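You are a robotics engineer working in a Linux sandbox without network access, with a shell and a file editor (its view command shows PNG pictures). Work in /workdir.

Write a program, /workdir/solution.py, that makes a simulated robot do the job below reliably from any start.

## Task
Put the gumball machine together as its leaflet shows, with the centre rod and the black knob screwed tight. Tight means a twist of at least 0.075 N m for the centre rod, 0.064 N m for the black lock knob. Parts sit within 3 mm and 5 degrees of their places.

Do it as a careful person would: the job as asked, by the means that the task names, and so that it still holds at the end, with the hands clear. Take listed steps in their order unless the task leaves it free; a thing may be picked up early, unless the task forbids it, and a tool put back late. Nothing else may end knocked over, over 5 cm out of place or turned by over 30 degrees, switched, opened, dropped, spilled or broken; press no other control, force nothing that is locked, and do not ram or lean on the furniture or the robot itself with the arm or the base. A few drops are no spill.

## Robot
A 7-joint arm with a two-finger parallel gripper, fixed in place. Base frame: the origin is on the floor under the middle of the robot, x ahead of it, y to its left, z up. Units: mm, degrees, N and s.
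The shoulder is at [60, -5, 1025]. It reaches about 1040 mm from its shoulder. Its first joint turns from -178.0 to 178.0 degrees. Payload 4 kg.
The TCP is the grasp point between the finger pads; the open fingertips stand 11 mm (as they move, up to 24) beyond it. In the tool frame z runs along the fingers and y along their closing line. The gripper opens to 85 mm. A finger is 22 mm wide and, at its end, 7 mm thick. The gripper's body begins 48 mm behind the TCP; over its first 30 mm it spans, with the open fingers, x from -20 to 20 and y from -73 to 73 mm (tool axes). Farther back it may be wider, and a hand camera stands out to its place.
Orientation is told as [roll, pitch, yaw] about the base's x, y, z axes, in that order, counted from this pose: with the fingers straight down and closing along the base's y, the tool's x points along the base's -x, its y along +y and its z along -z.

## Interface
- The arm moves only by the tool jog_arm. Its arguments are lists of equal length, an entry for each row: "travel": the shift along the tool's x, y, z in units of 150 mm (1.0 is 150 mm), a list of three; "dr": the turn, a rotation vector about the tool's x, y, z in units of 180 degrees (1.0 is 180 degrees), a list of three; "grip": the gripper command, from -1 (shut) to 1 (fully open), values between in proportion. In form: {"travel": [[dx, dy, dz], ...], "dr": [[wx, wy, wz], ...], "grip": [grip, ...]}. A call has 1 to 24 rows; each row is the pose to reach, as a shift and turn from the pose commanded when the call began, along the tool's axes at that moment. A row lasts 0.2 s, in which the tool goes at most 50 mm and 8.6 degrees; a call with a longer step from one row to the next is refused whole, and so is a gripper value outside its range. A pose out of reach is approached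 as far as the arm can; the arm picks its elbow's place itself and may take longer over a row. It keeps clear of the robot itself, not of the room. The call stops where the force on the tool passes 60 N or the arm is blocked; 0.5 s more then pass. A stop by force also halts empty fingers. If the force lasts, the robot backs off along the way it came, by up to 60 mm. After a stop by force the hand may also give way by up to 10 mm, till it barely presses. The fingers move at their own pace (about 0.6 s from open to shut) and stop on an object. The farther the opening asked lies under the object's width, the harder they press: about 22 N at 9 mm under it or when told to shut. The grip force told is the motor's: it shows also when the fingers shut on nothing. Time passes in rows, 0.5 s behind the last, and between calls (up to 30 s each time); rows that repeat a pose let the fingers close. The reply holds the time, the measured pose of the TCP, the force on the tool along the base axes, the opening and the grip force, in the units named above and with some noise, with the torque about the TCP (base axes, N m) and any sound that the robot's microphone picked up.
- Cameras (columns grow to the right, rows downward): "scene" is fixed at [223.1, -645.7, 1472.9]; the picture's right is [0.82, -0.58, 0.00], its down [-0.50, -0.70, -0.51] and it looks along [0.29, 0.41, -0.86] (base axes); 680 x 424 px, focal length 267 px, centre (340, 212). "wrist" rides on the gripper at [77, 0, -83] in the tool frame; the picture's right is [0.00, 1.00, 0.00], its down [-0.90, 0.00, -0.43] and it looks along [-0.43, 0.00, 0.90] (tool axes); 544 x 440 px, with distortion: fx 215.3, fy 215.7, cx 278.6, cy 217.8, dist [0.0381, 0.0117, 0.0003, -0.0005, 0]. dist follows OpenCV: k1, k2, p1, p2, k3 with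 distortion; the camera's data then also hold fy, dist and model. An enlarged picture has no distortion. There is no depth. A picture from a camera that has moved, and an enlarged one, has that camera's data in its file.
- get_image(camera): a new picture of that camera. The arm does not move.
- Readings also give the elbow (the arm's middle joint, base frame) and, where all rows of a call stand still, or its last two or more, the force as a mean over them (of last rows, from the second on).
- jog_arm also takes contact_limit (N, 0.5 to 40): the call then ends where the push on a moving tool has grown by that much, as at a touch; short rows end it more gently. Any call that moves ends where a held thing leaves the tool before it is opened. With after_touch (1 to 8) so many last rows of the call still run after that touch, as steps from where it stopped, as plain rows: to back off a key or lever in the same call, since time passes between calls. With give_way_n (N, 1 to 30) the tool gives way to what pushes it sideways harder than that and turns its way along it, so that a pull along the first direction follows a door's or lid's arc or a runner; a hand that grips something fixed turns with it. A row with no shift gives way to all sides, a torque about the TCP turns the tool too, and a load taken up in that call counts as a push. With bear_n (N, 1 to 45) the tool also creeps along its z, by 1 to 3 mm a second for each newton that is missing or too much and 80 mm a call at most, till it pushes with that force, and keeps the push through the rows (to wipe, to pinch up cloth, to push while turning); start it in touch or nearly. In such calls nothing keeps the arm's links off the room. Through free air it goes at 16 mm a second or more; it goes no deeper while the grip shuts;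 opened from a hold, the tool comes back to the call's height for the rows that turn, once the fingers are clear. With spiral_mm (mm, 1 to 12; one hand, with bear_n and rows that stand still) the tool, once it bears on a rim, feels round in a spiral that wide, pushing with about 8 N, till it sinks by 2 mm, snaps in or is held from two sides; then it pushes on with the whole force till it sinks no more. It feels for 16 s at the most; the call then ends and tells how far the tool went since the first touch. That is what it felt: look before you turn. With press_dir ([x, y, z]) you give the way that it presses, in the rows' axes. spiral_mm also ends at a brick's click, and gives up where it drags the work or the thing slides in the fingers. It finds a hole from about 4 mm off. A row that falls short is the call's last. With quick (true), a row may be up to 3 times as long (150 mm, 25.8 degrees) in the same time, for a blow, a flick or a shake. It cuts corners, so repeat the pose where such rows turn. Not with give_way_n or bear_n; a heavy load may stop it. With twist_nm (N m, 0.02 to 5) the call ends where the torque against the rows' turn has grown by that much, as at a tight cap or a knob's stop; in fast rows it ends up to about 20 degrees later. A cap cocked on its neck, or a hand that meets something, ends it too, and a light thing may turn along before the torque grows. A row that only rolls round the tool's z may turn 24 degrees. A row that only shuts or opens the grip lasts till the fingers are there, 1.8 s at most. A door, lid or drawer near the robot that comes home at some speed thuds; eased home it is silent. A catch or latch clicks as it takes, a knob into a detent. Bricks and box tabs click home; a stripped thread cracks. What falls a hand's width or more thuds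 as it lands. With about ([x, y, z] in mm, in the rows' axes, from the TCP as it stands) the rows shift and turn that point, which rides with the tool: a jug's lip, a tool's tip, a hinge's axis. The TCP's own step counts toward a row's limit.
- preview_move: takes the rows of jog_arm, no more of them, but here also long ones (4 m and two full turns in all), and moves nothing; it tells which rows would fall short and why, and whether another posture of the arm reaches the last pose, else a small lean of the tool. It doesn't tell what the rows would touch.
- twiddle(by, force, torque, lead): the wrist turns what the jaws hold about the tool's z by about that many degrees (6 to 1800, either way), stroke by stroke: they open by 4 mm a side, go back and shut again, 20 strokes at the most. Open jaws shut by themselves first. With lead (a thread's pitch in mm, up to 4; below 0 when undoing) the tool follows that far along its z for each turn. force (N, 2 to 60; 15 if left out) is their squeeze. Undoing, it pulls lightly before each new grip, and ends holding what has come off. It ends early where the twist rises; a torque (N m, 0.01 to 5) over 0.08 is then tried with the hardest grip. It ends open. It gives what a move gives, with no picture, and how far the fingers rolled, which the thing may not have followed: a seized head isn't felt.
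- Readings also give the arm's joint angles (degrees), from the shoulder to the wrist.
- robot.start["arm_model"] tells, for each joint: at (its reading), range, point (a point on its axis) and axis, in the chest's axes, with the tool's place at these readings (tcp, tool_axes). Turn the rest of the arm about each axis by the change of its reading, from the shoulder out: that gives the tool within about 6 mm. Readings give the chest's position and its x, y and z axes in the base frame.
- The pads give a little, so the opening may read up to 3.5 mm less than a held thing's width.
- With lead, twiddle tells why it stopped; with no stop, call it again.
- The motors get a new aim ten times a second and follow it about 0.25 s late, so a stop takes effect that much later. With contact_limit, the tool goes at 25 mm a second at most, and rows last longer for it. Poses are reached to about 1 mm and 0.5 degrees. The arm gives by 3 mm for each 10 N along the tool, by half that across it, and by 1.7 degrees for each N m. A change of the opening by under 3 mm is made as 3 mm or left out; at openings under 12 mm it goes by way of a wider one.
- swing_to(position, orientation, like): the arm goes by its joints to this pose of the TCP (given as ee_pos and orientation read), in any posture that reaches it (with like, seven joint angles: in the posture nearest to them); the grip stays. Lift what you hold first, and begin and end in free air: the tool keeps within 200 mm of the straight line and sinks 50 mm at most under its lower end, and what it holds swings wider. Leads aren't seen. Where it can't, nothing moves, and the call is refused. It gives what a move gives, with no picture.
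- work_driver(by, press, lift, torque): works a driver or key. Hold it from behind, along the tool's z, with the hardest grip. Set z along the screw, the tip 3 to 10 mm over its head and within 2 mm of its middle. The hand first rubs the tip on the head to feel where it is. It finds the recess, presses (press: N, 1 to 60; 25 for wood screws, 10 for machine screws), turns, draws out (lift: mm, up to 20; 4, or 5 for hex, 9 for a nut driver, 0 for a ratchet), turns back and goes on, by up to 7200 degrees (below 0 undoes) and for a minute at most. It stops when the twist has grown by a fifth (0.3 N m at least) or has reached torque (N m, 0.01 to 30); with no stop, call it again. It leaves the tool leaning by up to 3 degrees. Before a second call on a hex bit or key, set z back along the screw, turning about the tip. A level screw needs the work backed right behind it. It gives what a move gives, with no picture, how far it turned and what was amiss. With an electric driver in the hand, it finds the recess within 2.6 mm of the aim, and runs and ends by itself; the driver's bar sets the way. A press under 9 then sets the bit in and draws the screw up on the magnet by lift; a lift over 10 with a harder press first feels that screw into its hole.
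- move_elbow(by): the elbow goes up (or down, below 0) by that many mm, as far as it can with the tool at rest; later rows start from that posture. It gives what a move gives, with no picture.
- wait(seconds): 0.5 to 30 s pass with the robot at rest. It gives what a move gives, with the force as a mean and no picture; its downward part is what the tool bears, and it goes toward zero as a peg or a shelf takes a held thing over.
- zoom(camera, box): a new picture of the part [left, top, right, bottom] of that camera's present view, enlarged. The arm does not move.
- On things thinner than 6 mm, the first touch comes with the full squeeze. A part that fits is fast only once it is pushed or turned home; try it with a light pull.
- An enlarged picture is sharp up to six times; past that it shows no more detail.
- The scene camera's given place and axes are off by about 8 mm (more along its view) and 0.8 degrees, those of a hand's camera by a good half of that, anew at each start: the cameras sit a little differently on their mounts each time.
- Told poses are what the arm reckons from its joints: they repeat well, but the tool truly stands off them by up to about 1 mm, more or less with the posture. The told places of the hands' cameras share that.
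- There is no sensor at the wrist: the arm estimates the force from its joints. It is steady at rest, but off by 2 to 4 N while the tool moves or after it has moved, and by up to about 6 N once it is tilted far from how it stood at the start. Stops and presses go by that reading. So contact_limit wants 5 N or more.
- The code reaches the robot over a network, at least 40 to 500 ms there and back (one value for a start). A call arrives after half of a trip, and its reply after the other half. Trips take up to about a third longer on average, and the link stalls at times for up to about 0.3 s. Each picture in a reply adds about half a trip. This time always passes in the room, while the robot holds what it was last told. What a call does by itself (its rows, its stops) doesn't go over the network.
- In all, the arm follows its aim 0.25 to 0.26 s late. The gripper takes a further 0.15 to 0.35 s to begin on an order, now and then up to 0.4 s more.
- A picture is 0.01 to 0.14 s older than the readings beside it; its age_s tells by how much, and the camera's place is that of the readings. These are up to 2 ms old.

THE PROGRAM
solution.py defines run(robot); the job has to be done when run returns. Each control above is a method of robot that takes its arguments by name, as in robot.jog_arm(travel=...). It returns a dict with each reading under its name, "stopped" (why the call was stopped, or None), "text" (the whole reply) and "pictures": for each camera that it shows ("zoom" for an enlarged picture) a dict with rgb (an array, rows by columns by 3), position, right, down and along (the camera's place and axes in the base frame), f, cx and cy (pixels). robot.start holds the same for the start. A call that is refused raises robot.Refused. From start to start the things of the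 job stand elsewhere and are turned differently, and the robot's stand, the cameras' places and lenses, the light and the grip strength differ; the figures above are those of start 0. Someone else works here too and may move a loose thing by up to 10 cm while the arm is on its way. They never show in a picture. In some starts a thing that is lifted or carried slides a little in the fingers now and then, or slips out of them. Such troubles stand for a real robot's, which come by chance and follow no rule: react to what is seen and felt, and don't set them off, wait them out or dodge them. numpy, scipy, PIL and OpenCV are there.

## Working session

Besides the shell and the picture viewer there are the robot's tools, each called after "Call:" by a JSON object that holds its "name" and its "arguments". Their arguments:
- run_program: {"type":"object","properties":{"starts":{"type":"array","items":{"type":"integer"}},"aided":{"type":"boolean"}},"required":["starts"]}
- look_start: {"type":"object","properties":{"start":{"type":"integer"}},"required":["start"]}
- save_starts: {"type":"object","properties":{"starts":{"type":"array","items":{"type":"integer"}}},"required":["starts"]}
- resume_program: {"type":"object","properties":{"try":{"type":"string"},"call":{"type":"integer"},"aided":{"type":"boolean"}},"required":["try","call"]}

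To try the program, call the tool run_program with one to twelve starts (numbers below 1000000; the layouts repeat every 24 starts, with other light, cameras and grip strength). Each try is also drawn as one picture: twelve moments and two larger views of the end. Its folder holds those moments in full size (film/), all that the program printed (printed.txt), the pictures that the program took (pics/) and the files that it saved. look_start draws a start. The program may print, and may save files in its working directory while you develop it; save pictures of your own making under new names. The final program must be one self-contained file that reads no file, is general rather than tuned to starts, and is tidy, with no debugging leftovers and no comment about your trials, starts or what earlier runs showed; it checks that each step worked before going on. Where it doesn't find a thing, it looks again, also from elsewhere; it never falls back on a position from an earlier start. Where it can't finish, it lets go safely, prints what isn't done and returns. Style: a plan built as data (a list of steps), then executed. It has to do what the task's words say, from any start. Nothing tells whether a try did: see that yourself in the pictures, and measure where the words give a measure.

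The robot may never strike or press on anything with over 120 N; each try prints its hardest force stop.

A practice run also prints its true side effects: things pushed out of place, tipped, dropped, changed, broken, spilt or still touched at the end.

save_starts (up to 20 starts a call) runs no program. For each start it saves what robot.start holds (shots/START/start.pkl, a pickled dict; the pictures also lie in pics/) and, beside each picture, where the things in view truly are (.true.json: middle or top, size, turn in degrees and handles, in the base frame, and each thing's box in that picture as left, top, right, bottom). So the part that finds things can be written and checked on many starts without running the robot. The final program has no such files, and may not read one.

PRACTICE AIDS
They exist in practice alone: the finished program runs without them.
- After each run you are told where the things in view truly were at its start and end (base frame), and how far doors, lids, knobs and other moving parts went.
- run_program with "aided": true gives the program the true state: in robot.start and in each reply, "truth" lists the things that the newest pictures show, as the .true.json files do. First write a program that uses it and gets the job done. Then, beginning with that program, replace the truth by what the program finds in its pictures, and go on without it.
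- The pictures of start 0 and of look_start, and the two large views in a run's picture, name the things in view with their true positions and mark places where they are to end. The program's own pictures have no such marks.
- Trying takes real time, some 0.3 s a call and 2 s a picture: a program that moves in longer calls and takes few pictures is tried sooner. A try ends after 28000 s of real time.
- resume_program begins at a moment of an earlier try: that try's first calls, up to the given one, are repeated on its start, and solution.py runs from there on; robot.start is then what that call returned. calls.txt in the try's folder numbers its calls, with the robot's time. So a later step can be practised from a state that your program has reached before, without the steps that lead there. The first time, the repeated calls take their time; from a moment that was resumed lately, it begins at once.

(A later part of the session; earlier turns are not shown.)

```bash
cd /workdir; ls; wc -l src/*.py; cat mk.sh; ls runs | tail -30; cat dev/L
```

```text
__pycache__
dev
mk.sh
mont.py
pics
runs
shots
solution.py
src
start0
tmp
   124 src/a_frames.py
   341 src/b_models.py
   342 src/c_vision.py
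   180 src/d_arm.py
   166 src/e_room.py
   125 src/f_grasps.py
   246 src/g_plans.py
   265 src/h_looking.py
   182 src/i_handling.py
   214 src/j_assembly.py
  2185 total
#!/bin/sh
cd /workdir; cat src/*.py "$@" > solution.py; python3 -m py_compile solution.py; wc -l solution.py
032_start42
032_start43
033_start33
034_start33
035_start33
036_start24
036_start25
036_start26
036_start27
036_start29
036_start30
036_start31
036_start34
036_start35
036_start36
036_start57
036_start64
037_start30
038_start48
038_start49
038_start50
038_start51
038_start52
038_start53
038_start56
038_start58
038_start59
038_start61
038_start62
038_start63
#!/bin/sh
# L RUN [from to]: the run's log
grep -v "REACH.*row 1.\]\|move_elbow\|touch jog\|state\|^  \|Trace\|<run" /workdir/runs/$1/log.txt | awk -F'[][]' -v a=${2:-0} -v b=${3:-9999} '$2>=a && $2<=b' | cut -c1-${4:-130}; echo ---
```

```bash
cd /workdir; cat src/a_frames.py src/b_models.py
```

```text
"""Puts the gumball machine together in the order of its leaflet.

Every part has an edge model that is fitted to pictures of the hand camera: where it lies, how
it sits in the fingers, and whether it has come to rest in its place. Lengths are in mm, angles
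in degrees, and a pose is a 4 x 4 matrix.
"""
import copy
from contextlib import contextmanager
from dataclasses import dataclass, replace
from functools import cached_property, lru_cache, partial
from itertools import islice, product

import cv2
import numpy as np
from scipy.ndimage import distance_transform_edt
from scipy.spatial import Delaunay, KDTree
from scipy.spatial.transform import Rotation


class Setback(Exception):
    """Something did not work out; the step may be tried again."""
    attempts = 1


class Missing(Setback):
    """A whole search has been in vain, which uses up several attempts."""
    attempts = 5


# ---------------------------------------------------------------------------------- frames

X, Y, Z = np.eye(3)


def length(v):
    return np.sqrt(np.einsum("...i,...i", v, v))


def unit(v):
    return v / (length(v)[..., None] + 1e-12)


def wrap(angle, period=360):
    return (angle + period / 2) % period - period / 2


def angle_between(a, b):
    return np.degrees(np.arccos(np.clip(unit(a) @ unit(b), -1, 1)))


def bearing(v):
    return np.degrees(np.arctan2(v[1], v[0]))


def toward(angle):
    return np.array([np.cos(np.radians(angle)), np.sin(np.radians(angle)), 0.0])


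def shift(offset):
    pose = np.eye(4)
    pose[:3, 3] = offset
    return pose


def turn(rotation, centre=(0, 0, 0)):
    """The turn by a rotation vector about a point."""
    pose = np.eye(4)
    pose[:3, :3] = cv2.Rodrigues(np.radians(np.asarray(rotation, float)))[0]
    pose[:3, 3] = centre - pose[:3, :3] @ centre
    return pose


def raised(pose, height):
    return shift(Z * height) @ pose


def standing(place, yaw=0.0):
    return shift(place) @ turn(Z * yaw)


def inverse(pose):
    result = np.eye(4)
    result[:3, :3] = pose[:3, :3].T
    result[:3, 3] = -pose[:3, :3].T @ pose[:3, 3]
    return result


def apply(pose, points):
    points = np.asarray(points, float)
    return cv2.transform(points.reshape(-1, 1, 3), pose[:3]).reshape(points.shape) if points.size else points


def place_of(pose):
    return pose[:3, 3]


def yaw_of(pose):
    return bearing(pose[:3, 0])


def lean_of(pose):
    return angle_between(pose[:3, 2], Z)


def rotation_of(pose):
    return Rotation.from_matrix(pose[:3, :3]).as_rotvec(degrees=True)


def gap_between(a, b):
    """The distance and the angle between two poses."""
    step = inverse(a) @ b
    return length(place_of(step)), length(rotation_of(step))


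def motion(amounts):
    """Three shifts and three turns as a pose."""
    return shift(amounts[:3]) @ turn(amounts[3:])


def hand_pose(place, facing, tilt=0.0):
    """Fingers down with the camera on the side `facing`, the tips tilted toward that side."""
    return standing(place, facing) @ turn(X * 180) @ turn(Y * tilt)


# ---------------------------------------------------------------------------------- shapes

SIGHT_STEPS = np.geomspace(0.8, 220, 56)


def within(points, low, high):
    inside = True
    for axis, (least, most) in enumerate(zip(low, high)):
        inside = inside & (points[..., axis] > least) & (points[..., axis] < most)
    return inside


def line(a, b, spacing=2.5):
    """Points along a straight edge, each with the edge's direction."""
    a, b = np.array(a, float), np.array(b, float)
    count = max(2, round(np.linalg.norm(b - a) / spacing))
    points = a + (b - a) * ((np.arange(count) + 0.5) / count)[:, None]
    return np.hstack([points, np.tile(unit(b - a), (count, 1))])


def ring(radius, z, x=0.0, y=0.0, span=(0, 360), count=None):
    count = count or int(np.clip(radius * 2.2, 24, 90))
    angles = span[0] + (np.arange(count) + 0.5) / count * (span[1] - span[0])
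    out = np.array([toward(angle) for angle in angles])
    return np.hstack([out * radius + (x, y, z), np.cross(Z, out)])


def rectangle(x0, x1, y0, y1, z, corner=0.0, spacing=2.5):
    a, b, c, d = x0 + corner, x1 - corner, y0 + corner, y1 - corner
    edges = [line((a, y, z), (b, y, z), spacing) for y in (y0, y1)]
    edges += [line((x, c, z), (x, d, z), spacing) for x in (x0, x1)]
    if corner:
        edges += [ring(corner, z, x, y, (90 * k, 90 * k + 90), 3)
                  for k, (x, y) in enumerate([(b, d), (a, d), (a, c), (b, c)])]
    return np.vstack(edges)


def uprights(xs, ys, z0, z1, spacing=2.5):
    return np.vstack([line((x, y, z0), (x, y, z1), spacing) for x in xs for y in ys])


def moved(pose, edges):
    return np.concatenate([apply(pose, edges[..., :3]), edges[..., 3:] @ pose[:3, :3].T], -1)


def box(x0, x1, y0, y1, z0, z1, corner=0.0):
    """A solid: a box with rounded upright edges; the last entry is the radius of a bore."""
    return ((x0 + x1) / 2, (y0 + y1) / 2, (z0 + z1) / 2,
            abs(x1 - x0) / 2, abs(y1 - y0) / 2, abs(z1 - z0) / 2, corner, 0.0)


def tube(bore, radius, z0, z1):
    return box(-radius, radius, -radius, radius, z0, z1, radius)[:-1] + (bore,)


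class Shape:
    """Solids, for room and for what they hide, and the edges that a picture shows of them."""

    def __init__(self, solids, top=(), others=(), pillars=(), ball=None, paint=None, swatch=None,
                 period=0, disc=False, faint=0.36, sure=0.49):
        self.solids = np.array(solids, float)
        self.top = np.vstack([np.zeros((0, 6)), *top])        # edges that always show from above
        self.others = np.vstack([np.zeros((0, 6)), *others])
        self.pillars = pillars                                # (radius, z0, z1) of upright cylinders
        self.ball = ball                                      # (radius, z) of a glass sphere
        self.paint = paint                                    # the colour at the swatch's points
        self.swatch = None if swatch is None else swatch[:, :3]
        self.period = period                                  # the turn after which it looks the same
        self.disc = disc                                      # round, but for some marks
        self.faint = faint                                    # with less support it counts as not seen
        self.sure = sure                                      # the support needed where it is not expected
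        self.low = (self.solids[:, :3] - self.solids[:, 3:6]).min(0)
        self.high = (self.solids[:, :3] + self.solids[:, 3:6]).max(0)
        self.centre = (self.low + self.high) / 2
        self.radius = np.linalg.norm(self.high - self.centre)

    def distance(self, points, cap):
        """How far points lie outside the solids, up to a cap; below zero inside."""
        nearest = np.full(len(points), float(cap))
        reach = max(cap, 0)
        near = np.flatnonzero(within(points, self.low - reach, self.high + reach))
        for x, y, z, dx, dy, dz, corner, bore in self.solids if len(near) else ():
            close = near[abs(points[near, 2] - z) < dz + reach]
            u, v, w = (abs(points[close] - (x, y, z)) - (dx - corner, dy - corner, dz)).T
            side = np.hypot(np.maximum(u, 0), np.maximum(v, 0)) + np.minimum(np.maximum(u, v), 0) - corner
            if bore:
                side = np.maximum(side, bore - corner - side)
            gap = np.hypot(np.maximum(side, 0), np.maximum(w, 0)) + np.minimum(np.maximum(side, w), 0)
            nearest[close] = np.minimum(nearest[close], gap)
        return nearest

    @cached_property
    def skin(self):
        """Points all over the solids' surface."""
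        patches = []
        for x, y, z, dx, dy, dz, corner, _ in self.solids:
            spacing = np.clip(min(dx, dy) / 3, 4, 14)
            rim = rectangle(x - dx, x + dx, y - dy, y + dy, 0, min(corner, dx, dy), spacing)[:, :3]
            if corner == dx:
                rim = ring(dx, 0, x, y, count=max(12, int(6.3 * dx / spacing)))[:, :3]
            elif not corner:
                rim = np.vstack([rim, [(x + a, y + b, 0) for a in (-dx, dx) for b in (-dy, dy)]])
            patches += [rim + Z * level for level in np.linspace(z - dz, z + dz, int(2 * dz / spacing) + 2)]
        return np.vstack(patches)

    def around(self, point, reach):
        """The same shape with only the edges near a point."""
        part = copy.copy(self)
        part.top, part.others = (edges[length(edges[:, :3] - point) < reach] for edges in (self.top, self.others))
        part.pillars = [pillar for pillar in self.pillars if pillar[2] > point[2] - reach]
        part.paint = None
        return part

    def outlines(self, eyes):
        """The edges of the round sides as seen from each of some places."""
        found = [np.zeros((len(eyes), 0, 6))]
        side = unit(np.cross(Z, eyes))[:, None]
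        for radius, z0, z1 in self.pillars:
            axis = line(Z * z0, Z * z1)
            sight = np.maximum(np.linalg.norm(eyes[:, :2], axis=1), radius)[:, None, None]
            sine = radius / sight
            for sign in (1, -1):
                offset = radius * (sign * side * np.sqrt(1 - sine ** 2) + np.cross(side, Z) * sine)
                found.append(axis + np.concatenate([offset, 0 * offset], 2))
        if self.ball:
            radius, z = self.ball
            back = (eyes - Z * z)[:, None]
            sine = radius / np.linalg.norm(back, axis=2, keepdims=True)
            up = np.cross(unit(back), side)
            cos, sin = ring(1, 0, count=90).T[:2, :, None]
            points = Z * z + radius * (unit(back) * sine + (side * cos + up * sin) * np.sqrt(1 - sine ** 2))
            found.append(np.concatenate([points, up * cos - side * sin], 2))
        return np.concatenate(found, 1)

    def unhidden(self, edges, eye):
        return edges if self.ball else edges[~self.hides(edges[:, :3], eye, -0.1)]

    def edges(self, eye):
        """The edges that the shape itself does not hide from an eye."""
        return self.unhidden(np.vstack([self.top, self.others, self.outlines(eye[None])[0]]), eye)

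    def lying(self, rest):
        """The same shape with those edges for its top that show from above when it lies like `rest`."""
        fallen = copy.copy(self)
        fallen.top = self.unhidden(np.vstack([self.top, self.others]), self.centre + rest[2, :3] * 300)
        fallen.disc, fallen.period = False, 360
        return fallen

    def attitudes(self):
        """The ways in which it may lie after a fall, but for its yaw; broad things only come to lean."""
        for lean in range(0, 181 if self.high[0] < 32 else 31, 15):
            sides = 1 if self.disc or not self.period else max(1, round(24 * np.sin(np.radians(lean))))
            for side in np.arange(sides) * 360 / sides:
                pose = turn(toward(side) * lean)
                yield raised(pose, -apply(pose, self.skin)[:, 2].min())

    def rights_itself(self, pose):
        """Whether it comes to stand on its base when it is let go at a pose."""
        points, volumes = apply(pose, self.skin), self.solids[:, 3:6].prod(1)
        pivot = points[points[:, 2] < points[:, 2].min() + 0.3].mean(0)
        weight = apply(pose, volumes @ self.solids[:, :3] / volumes.sum())
        return lean_of(pose) < 8 or lean_of(pose) < 50 and (pivot - weight) @ unit(pose[:3, 2] * (1, 1, 0)) > 1.5

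    def hides(self, points, eye, margin):
        """Which lines of sight from points to an eye come within a margin of the solids."""
        rays, far = unit(eye - points), length(eye - points)
        closest = np.clip(((self.centre - points) * rays).sum(1), 0, far)
        hidden = length(points + rays * closest[:, None] - self.centre) < self.radius
        points, rays, far, steps = points[hidden], rays[hidden], far[hidden], SIGHT_STEPS + max(margin, 0) * 4
        crossings = (np.unique(self.solids[:, 2]) - points[:, 2:]) / (rays[:, 2:] + 1e-9)
        steps = np.hstack([np.tile(steps, (len(points), 1)), np.maximum(crossings, steps[0])])
        samples = points[:, None] + rays[:, None] * np.minimum(steps, far[:, None] - 30)[..., None]
        hidden[hidden] = (self.distance(samples.reshape(-1, 3), margin) < margin).reshape(steps.shape).any(1)
        return hidden


def face_plate(height):
    """The solid and the edges of the plate by which a front part slides in the rails."""
    top = ([line((-28, y, height - 0.2), (28, y, height - 0.2), 2.5) for y in (-3.8, -0.2)]
           + [line((x, -2.8, height - 0.2), (x, -1.2, height - 0.2), 0.12) for x in (-29.8, 29.8)])
    return (box(-29.7, 29.7, -3.7, -0.3, 0.3, height - 0.3), np.vstack(top),
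            np.vstack([uprights((-29.8, 29.8), (-3.8, -0.2), 2, height - 1, spacing=3.5),
                       rectangle(-29.8, 29.8, -3.8, -0.2, 0.2, spacing=3.5)]))


def body_shape():
    sides = (1, -1)
    return Shape(
        [box(-60, 60, -66, 60, 0, 11, 15), box(-47.5, 47.5, -47.5, 47.5, 11, 93.6, 12), tube(0, 8, 94, 127)]
        + [box(30.6 * s, 37 * s, -57.6, -47, 11, 93) for s in sides]
        + [box(25.2 * s, 30.6 * s, -57.6, -53.3, 11, 93) for s in sides],
        top=[rectangle(-47.6, 47.6, -47.6, 47.6, 93.9, 12), ring(6.4, 129, count=36), ring(5.3, 129, count=36)]
        + [rectangle(33.2 * s, 37 * s, -57.6, -46.6, 94.4, spacing=1.5) for s in sides]
        + [line((25.4 * s, -57.6, 94.4), (30.4 * s, -57.6, 94.4), 1.2) for s in sides],
        others=[rectangle(-59.4, 59.4, -65.4, 59.4, 11.2, 15, spacing=3.5),
                uprights((-37, -25.2, 25.2, 37), (-57.7,), 14, 92, spacing=5)],
        paint="red", swatch=rectangle(-36, 36, -36, 36, 94, spacing=18), period=360)


def chute_shape():
    plate, plate_top, plate_sides = face_plate(35)
    return Shape(
        [plate, box(-16.4, 16.4, -27.5, -25.6, 1.9, 17.6), box(-16.4, 16.4, -27.5, -4, 1.9, 3.3)]
        + [box(14.8 * s, 16.4 * s, -25.6, -4, 1.9, 19.5) for s in (1, -1)],
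        top=[plate_top, line((-15.5, -27.7, 17.8), (15.5, -27.7, 17.8), 1.8)]
        + [line((x, -24.5, 19.7), (x, -5.5, 19.7), 1.8) for x in (-16.55, -14.65, 14.65, 16.55)],
        others=[plate_sides, rectangle(-16.6, 16.6, -27.7, -4, 1.7, spacing=3.5),
                uprights((-16.6, 16.6), (-27.7,), 3, 17, spacing=3.5)],
        paint="plain", swatch=rectangle(-15, 15, -25, -2, 20, spacing=10), period=360)


def coin_shape():
    plate, plate_top, plate_sides = face_plate(47)
    boss = moved(shift((0, 0, 18)) @ turn(X * 90), ring(13, 9.7))
    return Shape(
        [plate, box(-4.6, 4.6, -27.4, -9.5, 6, 26.6), box(-9.5, 9.5, -9.5, -4, 9.5, 26.5)],
        top=[plate_top, rectangle(-4.8, 4.8, -27.6, -9.8, 26.8, 2.3, spacing=1.2)],
        others=[plate_sides, boss, rectangle(-4.8, 4.8, -27.6, -9.8, 5.8, 2.3, spacing=3.5),
                uprights((-4.4, 4.4), (-27.2,), 8, 25, spacing=3.5), line((-8, -3.9, 41), (8, -3.9, 41))],
        paint="gold", swatch=np.vstack([line((-26, -2, 44), (26, -2, 44), 13), line((0, -25, 22), (0, -11, 22), 7),
                                        line((-28, -2, 12), (28, -2, 12), 28)]),
        period=360)


def wheel_shape():
    pockets = [ring(11.4, 10, *toward(angle)[:2] * 30) for angle in (0, 120, 240)]
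    return Shape([tube(8.8, 45.9, 0, 9.9), tube(8.8, 14.9, 10, 20), tube(8.8, 13, 20, 21.9)],
                 top=[ring(46, 10), ring(8.7, 22), ring(13, 22), *pockets],
                 others=[ring(46, 0), ring(15, 20)], paint="light", swatch=ring(43.5, 10, count=12), period=120, disc=True)


def plate_shape():
    springs = [line((27, y + side, 3.7), (42, y + side, 3.7)) for y in (-7, 0, 7) for side in (-1.5, 1.5)]
    return Shape([tube(15.7, 50, 0, 2.5), tube(15.7, 20.4, 2.5, 14.9), box(26, 43, -8, 8, 2.5, 3.5)],
                 top=[ring(50.1, 2.6), ring(15.6, 15), ring(20.5, 15), ring(10.7, 2.7, -31.5, count=48)],
                 others=[ring(20.5, 2.7), *springs], paint="plain", swatch=ring(46, 3, count=12),
                 period=360, disc=True)


def tray_shape():
    return Shape([box(-118, 118, -158, 158, 0, 1, 14)]
                 + [box(112 * s, 119 * s, -150, 150, 0, 11.5) for s in (1, -1)]
                 + [box(-110, 110, 152 * s, 159 * s, 0, 11.5) for s in (1, -1)],
                 top=[rectangle(-119.5, 119.5, -159.5, 159.5, 11.6, 12, spacing=8)],
                 others=[rectangle(-114.5, 114.5, -154.5, 154.5, 11.6, 8, spacing=8)],
                 paint="plain", swatch=rectangle(-105, 105, -145, 145, 4, spacing=40), period=180, faint=0.26)


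def leaflet_shape():
    width, height, lean = 212, 303, 29
    sheet = turn(X * (90 - lean))
    slabs = [(z, (z + 20) * np.tan(np.radians(lean))) for z in np.arange(0, 250, 20)]
    return Shape([box(1 - width, width - 1, y + 1, 188, z, z + 20) for z, y in slabs],
                 top=[moved(sheet, line((-width, 0, 0), (width, 0, 0), 6))]
                 + [moved(sheet, line((x, 0, 0), (x, height / 3, 0), 2.5)) for x in (-width, width)],
                 paint="light", swatch=moved(sheet, line((9 - width, 4, 0), (width - 9, 4, 0), 30)),
                 period=360, faint=0.3)


SHAPES = {
    "body": body_shape(),
    "chute": chute_shape(),
    "coin mechanism": coin_shape(),
    "hopper": Shape([tube(8.8, 53, 0, 3.9), tube(52.8, 55.9, 3.5, 23.9)],
                    top=[ring(56, 24), ring(52.7, 24), ring(8.7, 4, count=36)], others=[ring(56, 3.5)],
                    paint="red", swatch=ring(28, 4, count=12)),
    "dosing wheel": wheel_shape(),
    "brush plate": plate_shape(),
    "centre rod": Shape([tube(0, 3.9, 0, 125), tube(0, 6.9, 10, 14), tube(0, 7.7, 40, 69.8)],
                        top=[ring(3, 126.8, count=16), ring(7.85, 69.9)],
                        others=[ring(7.85, 39.9), ring(7, 14.1), ring(7, 9.9), ring(4, 113.3, count=16),
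                                ring(4, 70, count=16), ring(3, -0.1, count=16)],
                        pillars=[(4, 72, 123), (8.15, 41, 69), (4, 15, 38), (4, 2, 9)], faint=0.26, sure=0.3),
    "globe": Shape([tube(46, 49, 0, 10), tube(48, 57, 10, 24), tube(56, 61, 24, 62), tube(50, 58, 62, 76),
                    tube(38, 50, 76, 86), tube(27, 42, 86, 92), tube(26.4, 29, 92, 104)],
                   top=[ring(26.4, 103.8), ring(26.4, 91.7)], others=[ring(29, 103.9), ring(45.8, 0.4)],
                   ball=(60.9, 44), faint=0.16, sure=0.2),
    "lid": Shape([tube(4.8, 24, 0, 8), tube(4.8, 34.8, 8, 9.9), tube(4.8, 24, 10, 14), tube(4.8, 12.9, 14, 25.9)],
                 top=[ring(35, 10), ring(13, 26), ring(4.7, 26)], others=[ring(13, 17)],
                 paint="red", swatch=ring(26, 14, count=12)),
    "knob": Shape([tube(0, 14.1, 0, 14.4), tube(0, 9, 14, 17.5)],
                  top=[ring(14.3, 14.5, count=48)], others=[ring(14.3, 0.2, count=48), ring(4.3, 0)], pillars=[(14.5, 1, 14)],
                  paint="dark", swatch=ring(9, 12, count=10)),
    "first tray": tray_shape(),
    "second tray": tray_shape(),
    "leaflet": leaflet_shape(),
}


def finger_length(opening):
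    """How far the fingertips stand beyond the TCP; they swing forward as they close."""
    return np.sqrt(57.15 ** 2 - (opening / 2 - 5) ** 2) - 32.9


@lru_cache(maxsize=None)
def hand_shape(opening):
    half, tip = opening / 2, finger_length(opening)
    solids = [box(-20, 20, -64, 64, -78, -58), box(-38, 38, -45, 45, -140, -78, 30), tube(0, 48, -350, -135),
              box(60, 103, -19, 19, -116, -76), box(38, 85, -48, 48, -175, -112), box(-68, -38, -22, 22, -175, -115)]
    for side in (1, -1):
        solids += [box(-11, 11, side * half, side * (half + 7.5), tip - 20, tip),
                   box(-11, 11, side * half, side * (half + 13), tip - 38, tip - 20),
                   box(-14, 14, side * (half + 2), side * (half + 31), tip - 56, tip - 38),
                   box(-20, 20, side * half * 0.6, side * (half + 16), -48, tip - 40),
                   box(-20, 20, side * 8, side * 64, -60, -48),
                   box(-14, 14, side * half, side * (0.55 * half + 50), -48, tip - 52)]
    return Shape(solids)


@dataclass
class Thing:
    shape: Shape
    pose: np.ndarray

    @property
    def middle(self):
        return apply(self.pose, self.shape.centre)

    def room_to(self, other, cap):
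        """How far the other thing is away, up to a cap; below zero where they overlap."""
        if length(self.middle - other.middle) > self.shape.radius + other.shape.radius + cap:
            return cap
        return min(two.shape.distance(apply(inverse(two.pose) @ one.pose, one.shape.skin), cap).min()
                   for one, two in ((self, other), (other, self)))

    @property
    def points(self):
        return apply(self.pose, self.shape.skin)

    @property
    def bottom(self):
        return self.points[:, 2].min()

    def covers(self, points, margin=0):
        """Which points lie over or under its footprint."""
        local = apply(inverse(self.pose), points)[:, :2]
        if self.shape.period and not self.shape.disc:
            return within(local, self.shape.low[:2] - margin, self.shape.high[:2] + margin)
        return length(local) < self.shape.high[0] + margin
```

```bash
cd /workdir; cat src/d_arm.py src/e_room.py src/f_grasps.py
```

```text
# ------------------------------------------------------------------------------------- arm

SHOULDER = np.array([60.0, 0.0, 1025.0])
UPPER_ARM, FOREARM, HAND = 420.8, 314.4, 309.5
LONGEST_REACH, STEEPEST_NOD, WIDEST_ROLL = 724, 110, 162
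WIDEST_OPENING = 85.2


def wrist_of(pose):
    return place_of(pose) - pose[:3, 2] * HAND - SHOULDER


def reach_to(points):
    return length((points - SHOULDER)[..., :2])


def facing_of(pose):
    """The side of the hand on which the camera is."""
    return bearing(pose[:3, 0] + np.cross(Z, pose[:3, 1]))


def tilt_of(pose):
    """The rotation vector by which the fingers are tilted from straight down."""
    return unit(np.cross(pose[:3, 2], Z)) * (180 - lean_of(pose))


def roll_of(pose):
    return wrap(facing_of(pose) - bearing(wrist_of(pose)))


def posture_for(pose):
    """The joints' angles at a pose, with the elbow up."""
    def corner(a, b, opposite):
        return np.degrees(np.arccos(np.clip((a * a + b * b - opposite ** 2) / (2 * a * b), -1, 1)))

    def swivel(start, end, axis):
        return np.degrees(np.arctan2(np.cross(start, end) @ axis, start @ end))

    wrist, fingers = wrist_of(pose), pose[:3, 2]
    lift = angle_between(wrist, Z) - corner(UPPER_ARM, length(wrist), FOREARM)
    bend = 180 - corner(UPPER_ARM, FOREARM, length(wrist))
    across = toward(bearing(wrist) + 90)
    forearm = turn(across * (lift + bend))[:3, 2]
    hinge = np.cross(forearm, fingers)
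    side = 1 if hinge @ across > 0 else -1
    return [bearing(wrist), lift, 0, bend, swivel(across, side * hinge, -forearm),
            side * angle_between(forearm, fingers), swivel(side * hinge, -pose[:3, 1], -fingers)]


def reachable(pose, slack=0.0):
    return (330 - slack < length(wrist_of(pose)) < LONGEST_REACH + slack
            and abs(roll_of(pose)) < WIDEST_ROLL + slack and posture_for(pose)[5] < STEEPEST_NOD + slack)


def drawn_in(pose):
    """The pose, drawn toward the robot as far as the arm's length calls for."""
    wrist = wrist_of(pose)
    allowed = np.sqrt(max((LONGEST_REACH - 4) ** 2 - wrist[2] ** 2, 0))
    return shift(toward(bearing(wrist)) * min(0, allowed - length(wrist[:2]))) @ pose


def home(outward):
    """A pose high over the near edge of the table."""
    return hand_pose(SHOULDER + toward(outward) * 450 + Z * 100, outward)


def path(start, goal, stride, twist):
    """Poses on the straight way to a goal, rolling the way round that the last joint allows."""
    spin = roll_of(goal) - roll_of(start) + wrap(bearing(wrist_of(goal)) - bearing(wrist_of(start)))
    way, tilt, sway = place_of(goal - start), tilt_of(start), tilt_of(goal) - tilt_of(start)
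    count = int(max(length(way) / stride, (abs(spin) + length(sway)) / twist)) + 1
    return [shift(place_of(start) + way * share) @ turn(tilt + sway * share)
            @ hand_pose(0 * Z, facing_of(start) + spin * share) for share in np.arange(1, count + 1) / count]


class Arm:
    """The robot's controls, in terms of poses."""

    def __init__(self, robot):
        self.robot = robot
        self.grip = 1.0
        self.read(robot.start)
        self.lens = robot.start["pictures"]["wrist"]
        self.mount = inverse(self.pose) @ camera_pose(self.lens)

    def read(self, reply):
        self.pose = shift(reply["ee_pos"])
        self.pose[:3, :3] = Rotation.from_euler("xyz", reply["orientation"], degrees=True).as_matrix() * (-1, 1, -1)
        self.opening = reply["opening"]
        self.holds = reply["opening"] > 1.5 and reply["gripper_force"] > 3
        self.force = np.array(reply["force"])
        self.joints = np.array(reply["joint angles"])
        return reply

    def jog(self, start, poses, **options):
        """Runs rows to poses reckoned from `start`; tells why they stopped, if they did."""
        steps = [inverse(start) @ pose for pose in poses]
        reply = self.read(self.robot.jog_arm(travel=[(place_of(step) / 150).tolist() for step in steps],
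                                             dr=[(rotation_of(step) / 180).tolist() for step in steps],
                                             grip=[self.grip] * len(steps), **options))
        return reply["stopped"] or ("out of reach" if "out of reach" in reply["text"] else None)

    def follow(self, poses, **options):
        start = self.pose
        for part in np.array_split(poses, len(poses) // 23 + 1):
            stop = self.jog(start, [*part, part[-1]], **options)
            if stop:
                return stop
            start = part[-1]
        return None

    def move(self, *goals, stride=35):
        poses = [self.pose]
        for goal in goals:
            poses += path(poses[-1], goal, stride, 8)
        stop = self.follow(poses[1:])
        if stop:
            raise Setback(f"the arm stopped on its way ({stop})")

    def trim(self, goal):
        """Goes a short way to a goal, and takes up what is left of it."""
        for _ in range(4):
            distance, angle = gap_between(self.pose, goal)
            if distance < 0.3 and angle < 0.25:
                return
            self.move(goal, stride=8)

    def feel(self, goal, stride, limit=7):
        """Moves toward a goal until something is touched; tells whether something was."""
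        return self.follow(path(self.pose, goal, stride, 3), contact_limit=limit) is not None

    def open_to(self, opening):
        self.grip = float(np.clip(2 * opening / WIDEST_OPENING - 1, -1, 1))
        self.jog(self.pose, [self.pose] * 2)

    def twiddle(self, **options):
        """Turns what the fingers hold; tells how far, and whether the twist has stopped them."""
        reply = self.read(self.robot.twiddle(**options))
        self.grip = -1.0 if self.holds else 2 * self.opening / WIDEST_OPENING - 1
        return abs(reply["fingers rolled"]), "torque" in (reply["stopped"] or "")

    def unwinding(self):
        """The poses by which the hand rolls back from the end of the last joint."""
        excess = self.joints[6] - np.clip(self.joints[6], -110, 110)
        return [self.pose @ turn(Z * excess * share) for share in np.linspace(0, 1, 10)[1:] if excess]

    def unwind(self):
        if self.unwinding():
            self.follow(self.unwinding())

    def folded_over(self):
        """Whether the wrist is bent the other way than the elbow-up posture has it."""
        return abs(self.joints[4]) > 100 or self.joints[5] < 0 and posture_for(self.pose)[5] > 45

    def raise_elbow(self):
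        if abs(self.joints[2]) > 20:
            self.read(self.robot.move_elbow(by=300))

    def swing(self, goal):
        """Goes to a pose in the elbow-up posture, whatever posture the arm is in."""
        angles = Rotation.from_matrix(goal[:3, :3] * (-1, 1, -1)).as_euler("xyz", degrees=True)
        self.read(self.robot.swing_to(position=place_of(goal).tolist(), orientation=angles.tolist(),
                                      like=[float(angle) for angle in posture_for(goal)]))

    def view(self, point, width):
        """A picture by the hand camera, enlarged so that it spans `width` at a point."""
        camera = self.pose @ self.mount
        whole = View(self.lens, camera)
        half = whole.size / 2 * np.clip(width * whole.scale(point) / whole.size[1], 0.15, 1)
        middle = np.clip(whole.project(point), half, whole.size - half)
        frame = np.rint([*(middle - half), *(middle + half)]).astype(int).tolist()
        return View(self.robot.zoom(camera="wrist", box=frame)["pictures"]["zoom"], camera, self.pose, self.opening)

    def vantage(self, point, distance, facing, tilt, slant):
        """The hand's pose from which the camera sees a point clear of the fingers, `slant` to one side."""
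        pose = hand_pose(point, facing, tilt)
        sight = (pose @ self.mount @ turn(X * 14) @ turn(Y * slant))[:3, 2]
        return drawn_in(shift(-sight * distance) @ pose @ shift(-place_of(self.mount)))


# ------------------------------------------------------------------------------------ room

TRAYS = ("first tray", "second tray")
FURNISHINGS = (*TRAYS, "leaflet")
FRONT_PARTS = ("chute", "coin mechanism")
IN_HOLDERS = (*FRONT_PARTS, "centre rod")
PLAINEST_FIRST = ("hopper", "lid", "dosing wheel", "brush plate", "coin mechanism", "globe", "chute", "knob",
                  "centre rod")
TRAY_FLOOR = 4
GRID = 6
TIGHT, AMPLE = 1.5, 8
SIDESTEPS = [0 * Z] + [toward(angle) * step for step in (40, 110) for angle in range(0, 360, 60)]


def askew(name, pose):
    return lean_of(pose) > (10 if name in FRONT_PARTS else 3.5)


class Room:
    """What is known to stand on the table, and the ways past it."""

    def __init__(self):
        self.table = 740.0              # a common height, until the camera has measured it
        self.things = {}
        self.machine = ["body"]         # the things that have been put together
        self.lost = {}                  # where each missing thing was last known to be
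        self.ground = np.zeros((0, 3))  # places on the trays and between them
        self.bare = np.zeros(0)         # how far around each of them nothing unknown lies

    def others(self, *names):
        return [thing for name, thing in self.things.items() if name not in names]

    def blinds(self, *names):
        return [(thing.shape, thing.pose, 0.0) for thing in self.others(*names, "globe", *FURNISHINGS)]

    def trays(self):
        return [self.things[name] for name in TRAYS if name in self.things]

    def lose(self, name):
        self.lost[name] = self.things.pop(name).middle

    def seat(self, step):
        return self.things["body"].pose @ shift(step.seat)

    def on_machine(self, pose):
        return pose[2, 3] > self.table + 9 and length((pose - self.things["body"].pose)[:2, 3]) < 55

    def move_machine(self, pose):
        step = pose @ inverse(self.things["body"].pose)
        for name in self.machine:
            self.things[name].pose = step @ self.things[name].pose

    def refit(self, name, pose, views, spread=5.0):
        """Fits a thing that rests near a pose to the views that show it; its height takes two of them."""
        shape = SHAPES[name]
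        if name in FURNISHINGS:
            return fit(shape, pose, views, (3 * spread, 3 * spread, 0, 0, 0, spread), self.blinds(name))
        views = [view for view in views if view.shows(view.project(apply(pose, shape.centre)))]
        depth = float(len(views) > 1)
        if askew(name, pose):
            return fit(shape, pose, views, spread * np.array([1, 1, depth, depth, depth, 1]), self.blinds(name))
        pitch = 2 * spread * depth * (name in FRONT_PARTS and not self.on_machine(pose))
        yaw = 1.4 * spread * bool(shape.period)
        return fit(shape, pose, views, (spread, spread, min(spread, 4) * depth, pitch, 0, yaw), self.blinds(name),
                   axes=pose @ shift(shape.centre), give=(spread, spread, 2 * depth, max(pitch, 0.2), 0.2, yaw))

    def locate(self, name, views):
        """Searches views for a thing, wherever it lies; tells whether it was found."""
        shape = SHAPES[name]
        large = name == "body" or name in FURNISHINGS
        rest = shift(Z * (self.table + (0 if large else 8 if name == "centre rod" else 2.5)))
        taken = self.others(name) if large else self.others(name, *TRAYS)
        guesses = distinct(shape, [guess for view in views for guess in scan(shape, rest, view, taken, coarse=name in FURNISHINGS)], 6)
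        poses = [pose for _, pose in guesses]
        if shape.disc:
            poses = [best_turned(shape, self.refit(name, pose, views).pose, views, 8) for pose in poses[:2]]
        fits = [self.refit(name, pose, views) for pose in poses]
        fits = [found for found in fits if found.seen > 0.4 and found.support > shape.faint + 0.02
                and all(Thing(shape, found.pose).room_to(thing, 0) > -3.4 for thing in taken)]

        def likelihood(found):
            away = length(place_of(found.pose - self.things["body"].pose))
            return found.support ** 2 * found.merit * np.exp(-away / 300) if name in FURNISHINGS else found.support

        if fits:
            self.things[name] = Thing(shape, max(fits, key=likelihood).pose)
        return bool(fits)

    def fit_fallen(self, name, views, level):
        """The best fit, if any, of a part that lies on a level in any attitude; the first view is from above."""
        shape, blinds = SHAPES[name], self.blinds(name)
        taken = self.others(name, *TRAYS) if level == self.table else []

        def raised_best(pose):
            back = views[0].eye - apply(pose, shape.centre)
            return max((judge(shape, shift(back * up / back[2]) @ pose, views, blinds, 9) for up in (-2, 4, 10, 17)),
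                       key=lambda found: found.support)

        def possible(part):
            return -4 < part.bottom - level < 35 and all(part.room_to(thing, 0) > -3.4 for thing in taken + self.trays())

        def improved(poses, spread):
            poses = [best_turned(shape, pose, views, 8, blinds) if shape.disc else pose for pose in poses]
            fits = [fit(shape, pose, views, (spread,) * 3 + (2.5 * spread,) * 3, blinds) for pose in poses]
            return sorted((found for found in fits if possible(Thing(shape, found.pose))), key=lambda found: -found.merit)

        guesses = [guess for rest in shape.attitudes()
                   for guess in scan(shape.lying(rest), raised(rest, level + 2), views[0], taken, 2, coarse=True)]
        fits = [raised_best(pose) for _, pose in sorted(guesses, key=lambda guess: -guess[0])[:120]]
        fits = improved([found.pose for found in sorted(fits, key=lambda found: -found.support)[:16]], 5)
        twins = [found.pose @ turn(axis * 180, shape.solids[0, :3]) for found in fits[:2] for axis in (X, Y, Z)]
        return next(iter(improved([found.pose for found in fits[:5]] + twins, 3)), None)

    def map_ground(self, views):
        """Lays a grid over the space between the known things, and notes how bare it looks."""
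        outline = np.vstack([thing.points[:, :2] for thing in self.others("leaflet")])
        (x0, y0), (x1, y1) = outline.min(0) - GRID, outline.max(0) + GRID
        grid = np.mgrid[x0:x1:GRID, y0:y1:GRID, self.table:self.table + 1]
        places = grid.reshape(3, -1).T
        for tray in self.trays():
            places[tray.covers(places), 2] += TRAY_FLOOR
        bare = np.min([view.busy(places, 3) for view in views], 0) < 0.22
        for thing in self.others(*IN_HOLDERS, *FURNISHINGS):
            bare |= thing.covers(places, 12)
        bare &= Delaunay(outline).find_simplex(places[:, :2]) >= 0
        self.ground, self.bare = places, distance_transform_edt(bare.reshape(grid.shape[1:3])).ravel() * GRID

    def crowding(self, ghosts, ignored, yielding=()):
        """What it costs that things pass so near to others; infinite if one that stays is in the way."""
        cost = 0.0
        for name, thing in self.things.items():
            room = AMPLE if name in ignored else min(ghost.room_to(thing, AMPLE) for ghost in ghosts)
            if room < TIGHT and name not in yielding:
                return np.inf
            cost += 10 if room < TIGHT else (AMPLE - room) / 3
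        return cost

    def clearance(self, movers, pose, cap):
        """The least room that things riding with a pose have to all others and to the table."""
        movers = [Thing(mover.shape, pose @ mover.pose) for mover in movers]
        return min([cap] + [mover.bottom - self.table for mover in movers]
                   + [mover.room_to(thing, cap) for mover in movers for thing in self.others()])

    def route(self, start, goal, movers):
        """Poses that lead to a goal clear of all things, as low as will do."""
        ends = [(place_of(end), self.clearance(movers, end, 16) - 1.5) for end in (start, goal)]

        def free(a, b):
            return all(reachable(pose, 6) and self.clearance(movers, pose, 16)
                       > min(most, *(room + slope * length(place_of(pose) - place) for place, room in ends))
                       for pose in path(a, b, 12, 8))

        def way_up(end, level):
            tops = (drawn_in(shift(offset) @ raised(end, max(level - end[2, 3], 0))) for offset in SIDESTEPS)
            return next(([top] for top in tops if free(end, top)), None)

        for most, slope in ((14, 0.1), (3, 0.0)):
            if free(start, goal):
                return [goal]
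            for level in np.arange(min(start[2, 3], goal[2, 3]) + 25, self.table + 420, 25):
                first = way_up(start, level)
                last = first and way_up(goal, level)
                if last and free(*first, *last):
                    return [*first, *last, goal]
        return None

# ---------------------------------------------------------------------------------- grasps

HOVER = 22
STEEPEST_TILT = 62


@dataclass(eq=False)
class Grasp:
    hand: np.ndarray        # the hand's pose in the part's frame
    width: float            # of the part between the pads
    opening: float          # of the fingers as they come and go
    drawback: float         # how much less sure it is than the best
    seats: bool             # whether it also serves to seat the part
    slanting: bool = False  # whether the hand comes along its fingers rather than along the part's axis

    @property
    def way(self):
        return -self.hand[:3, 2] if self.slanting else Z

    def rise(self, shape):
        """How far back from the grasp the hand waits, with the fingertips clear of the part."""
        return (shape.skin @ self.way).max() - apply(self.hand, Z * finger_length(self.width)) @ self.way + HOVER

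    def over(self, pose, height):
        """The hand's pose, drawn back from the grasp of the part at a pose."""
        return pose @ shift(self.way * height) @ self.hand

    def ends(self, pose, rise):
        lifted = [raised(pose @ self.hand, rise)] if self.slanting else []
        return [self.over(pose, height) for height in (0, rise)] + lifted

    def ghosts(self, pose, rise):
        """The open hand on its way to the part at a pose."""
        return [Thing(hand_shape(round(self.opening)), self.over(pose, height))
                for height in np.linspace(0, rise, int(rise / 25) + 2)]

    def tilt(self, pose):
        return 180 - lean_of(pose @ self.hand)

    def clears_ground(self, part):
        """Whether the hand stays over the part's lowest point, and the more so the farther from the fingertips."""
        return self.tilt(part.pose) < STEEPEST_TILT and all(
            (apply(part.pose @ self.hand, skin)[:, 2] - part.bottom > np.clip(-skin[:, 2] / 6, 1.2, 10)).all()
            for skin in (hand_shape(round(opening)).skin for opening in (self.width, self.opening)))

    def clears_part(self, shape):
        return all(Thing(hand_shape(round(opening)), self.hand).room_to(Thing(shape, np.eye(4)), 1) > 0.5
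                   for opening in (self.width + 2, self.opening))


def pinch(point, facing, tilt, width, spare, drawback, seats=True):
    """The grasp over a point that reaches down to that point's level."""
    aside = np.clip(tilt / 2, -5, 5)
    tips = np.array(point) + Z * (11 - abs(aside)) * abs(np.sin(np.radians(tilt)))
    hand = hand_pose(tips, facing, tilt) @ shift((aside, 0, -finger_length(width)))
    return Grasp(hand, width, width + 2 * spare, drawback, seats)


def round_grasps(width, level, tilts, spare=7, seats=True):
    return [pinch(Z * level, facing, tilt, width, spare, tilt / 8, seats)
            for tilt in tilts for facing in range(0, 360, 15)]


def front_grasps(width, levels, setback, height):
    """By what stands out in front of the face plate, or, just to move the part, by the plate's top or ends."""
    return ([pinch((0, -setback - 16 * np.cos(np.radians(tilt)), level), 90, tilt, width, 5, abs(tilt - 19) / 10 + rank)
             for rank, level in enumerate(levels) for tilt in (19, 14, 26)]
            + [pinch((0, -2, height - 12), facing, tilt, 5, 7, 1 + abs(tilt) / 10, seats=False)
               for facing in (0, 180) for tilt in (0, 15, -15)]
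            + [pinch((0, -2, height - 16), facing, tilt, 60, 6, 2 + tilt / 10, seats=False)
               for facing in (90, 270) for tilt in (0, 15, 25)])


GRASPS = {
    "body": round_grasps(16, 101, [0]),
    "chute": front_grasps(34, (4, 8), 11, 35),
    "coin mechanism": front_grasps(10, (9, 15), 12, 47),
    "hopper": [pinch(toward(facing + side) * 54.2 + Z * 8, facing, tilt, 5, 7, tilt / 8)
               for tilt in (0, 15) for facing in range(0, 360, 15) for side in (90, -90)],
    "dosing wheel": round_grasps(29.5, 11.5, (0, 8, 15, 22, 30)),
    "brush plate": round_grasps(40, 4.7, (0, 8, 15, 22)),
    "centre rod": round_grasps(16, 59, [0]),
    "globe": round_grasps(58, 97.5, (0, 6, 12, 18)),
    "lid": round_grasps(26, 17, (0, 8, 15, 22)),
    "knob": round_grasps(28.5, 2.5, [0], 5) + round_grasps(28.5, 9.5, (0, 15), 5, seats=False),
}

# Where a part that has fallen over can be pinched: the point, the closing line and the width.
PINCHES = {
    "chute": [((0, -16, 10), X, 34), ((0, -2, 9), X, 60), ((0, -2, 26), X, 60),
              *(((x, -2, z), Y, 5) for x, z in ((-25, 18), (25, 18), (0, 30)))],
    "coin mechanism": [((0, -19, 16), X, 10), ((0, -2, 12), X, 60), ((0, -2, 35), X, 60),
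                       *(((x, -2, z), Y, 5) for x, z in ((-24, 12), (24, 12), (-24, 35), (24, 35), (0, 41)))],
    "centre rod": [(Z * z, toward(angle), width) for z, width in ((55, 16), (12, 14), (88, 8), (106, 8), (120, 8))
                   for angle in range(0, 180, 15)],
    "knob": [(Z * 7, toward(angle), 28.5) for angle in range(0, 180, 15)],
}
# How far that point lies from the middle of the pads' width, and from their ends.
BITES = ((0, 9), (0, 6), (3, 5.5), (5, 4.5), (6, 3.5), (6.5, 2.5))


def slanting_grasps(name, part):
    """The grasps of a fallen part from all sides, each as full as the ground and the part allow."""
    for point, across, width in PINCHES.get(name, ()):
        for closing, swivel in product((across, -across), range(0, 360, 8)):
            fingers = apply(turn(closing * swivel), Z)
            frame = shift(point)
            frame[:3, :3] = np.c_[np.cross(closing, fingers), closing, fingers]
            up = np.sign((part.pose @ frame)[2, 0])
            grasps = (Grasp(frame @ shift((up * aside, 0, depth - finger_length(width))), width, width + 11, rank * 0.4,
                            seats=name == "centre rod" and width > 15, slanting=True) for rank, (aside, depth) in enumerate(BITES))
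            yield from islice((grasp for grasp in grasps if grasp.clears_ground(part) and grasp.clears_part(part.shape)), 1)


def leaning_in(grasp, lean):
    """The part's attitude when it leans so as to take that much off the hand's tilt."""
    return turn(unit(tilt_of(grasp.hand)) * -lean)


def upright_grasps(name, part):
    if not askew(name, part.pose):
        return GRASPS[name]
    return [grasp for grasp in GRASPS[name] if lean_of(part.pose) < 40 and grasp.clears_ground(part)]
```

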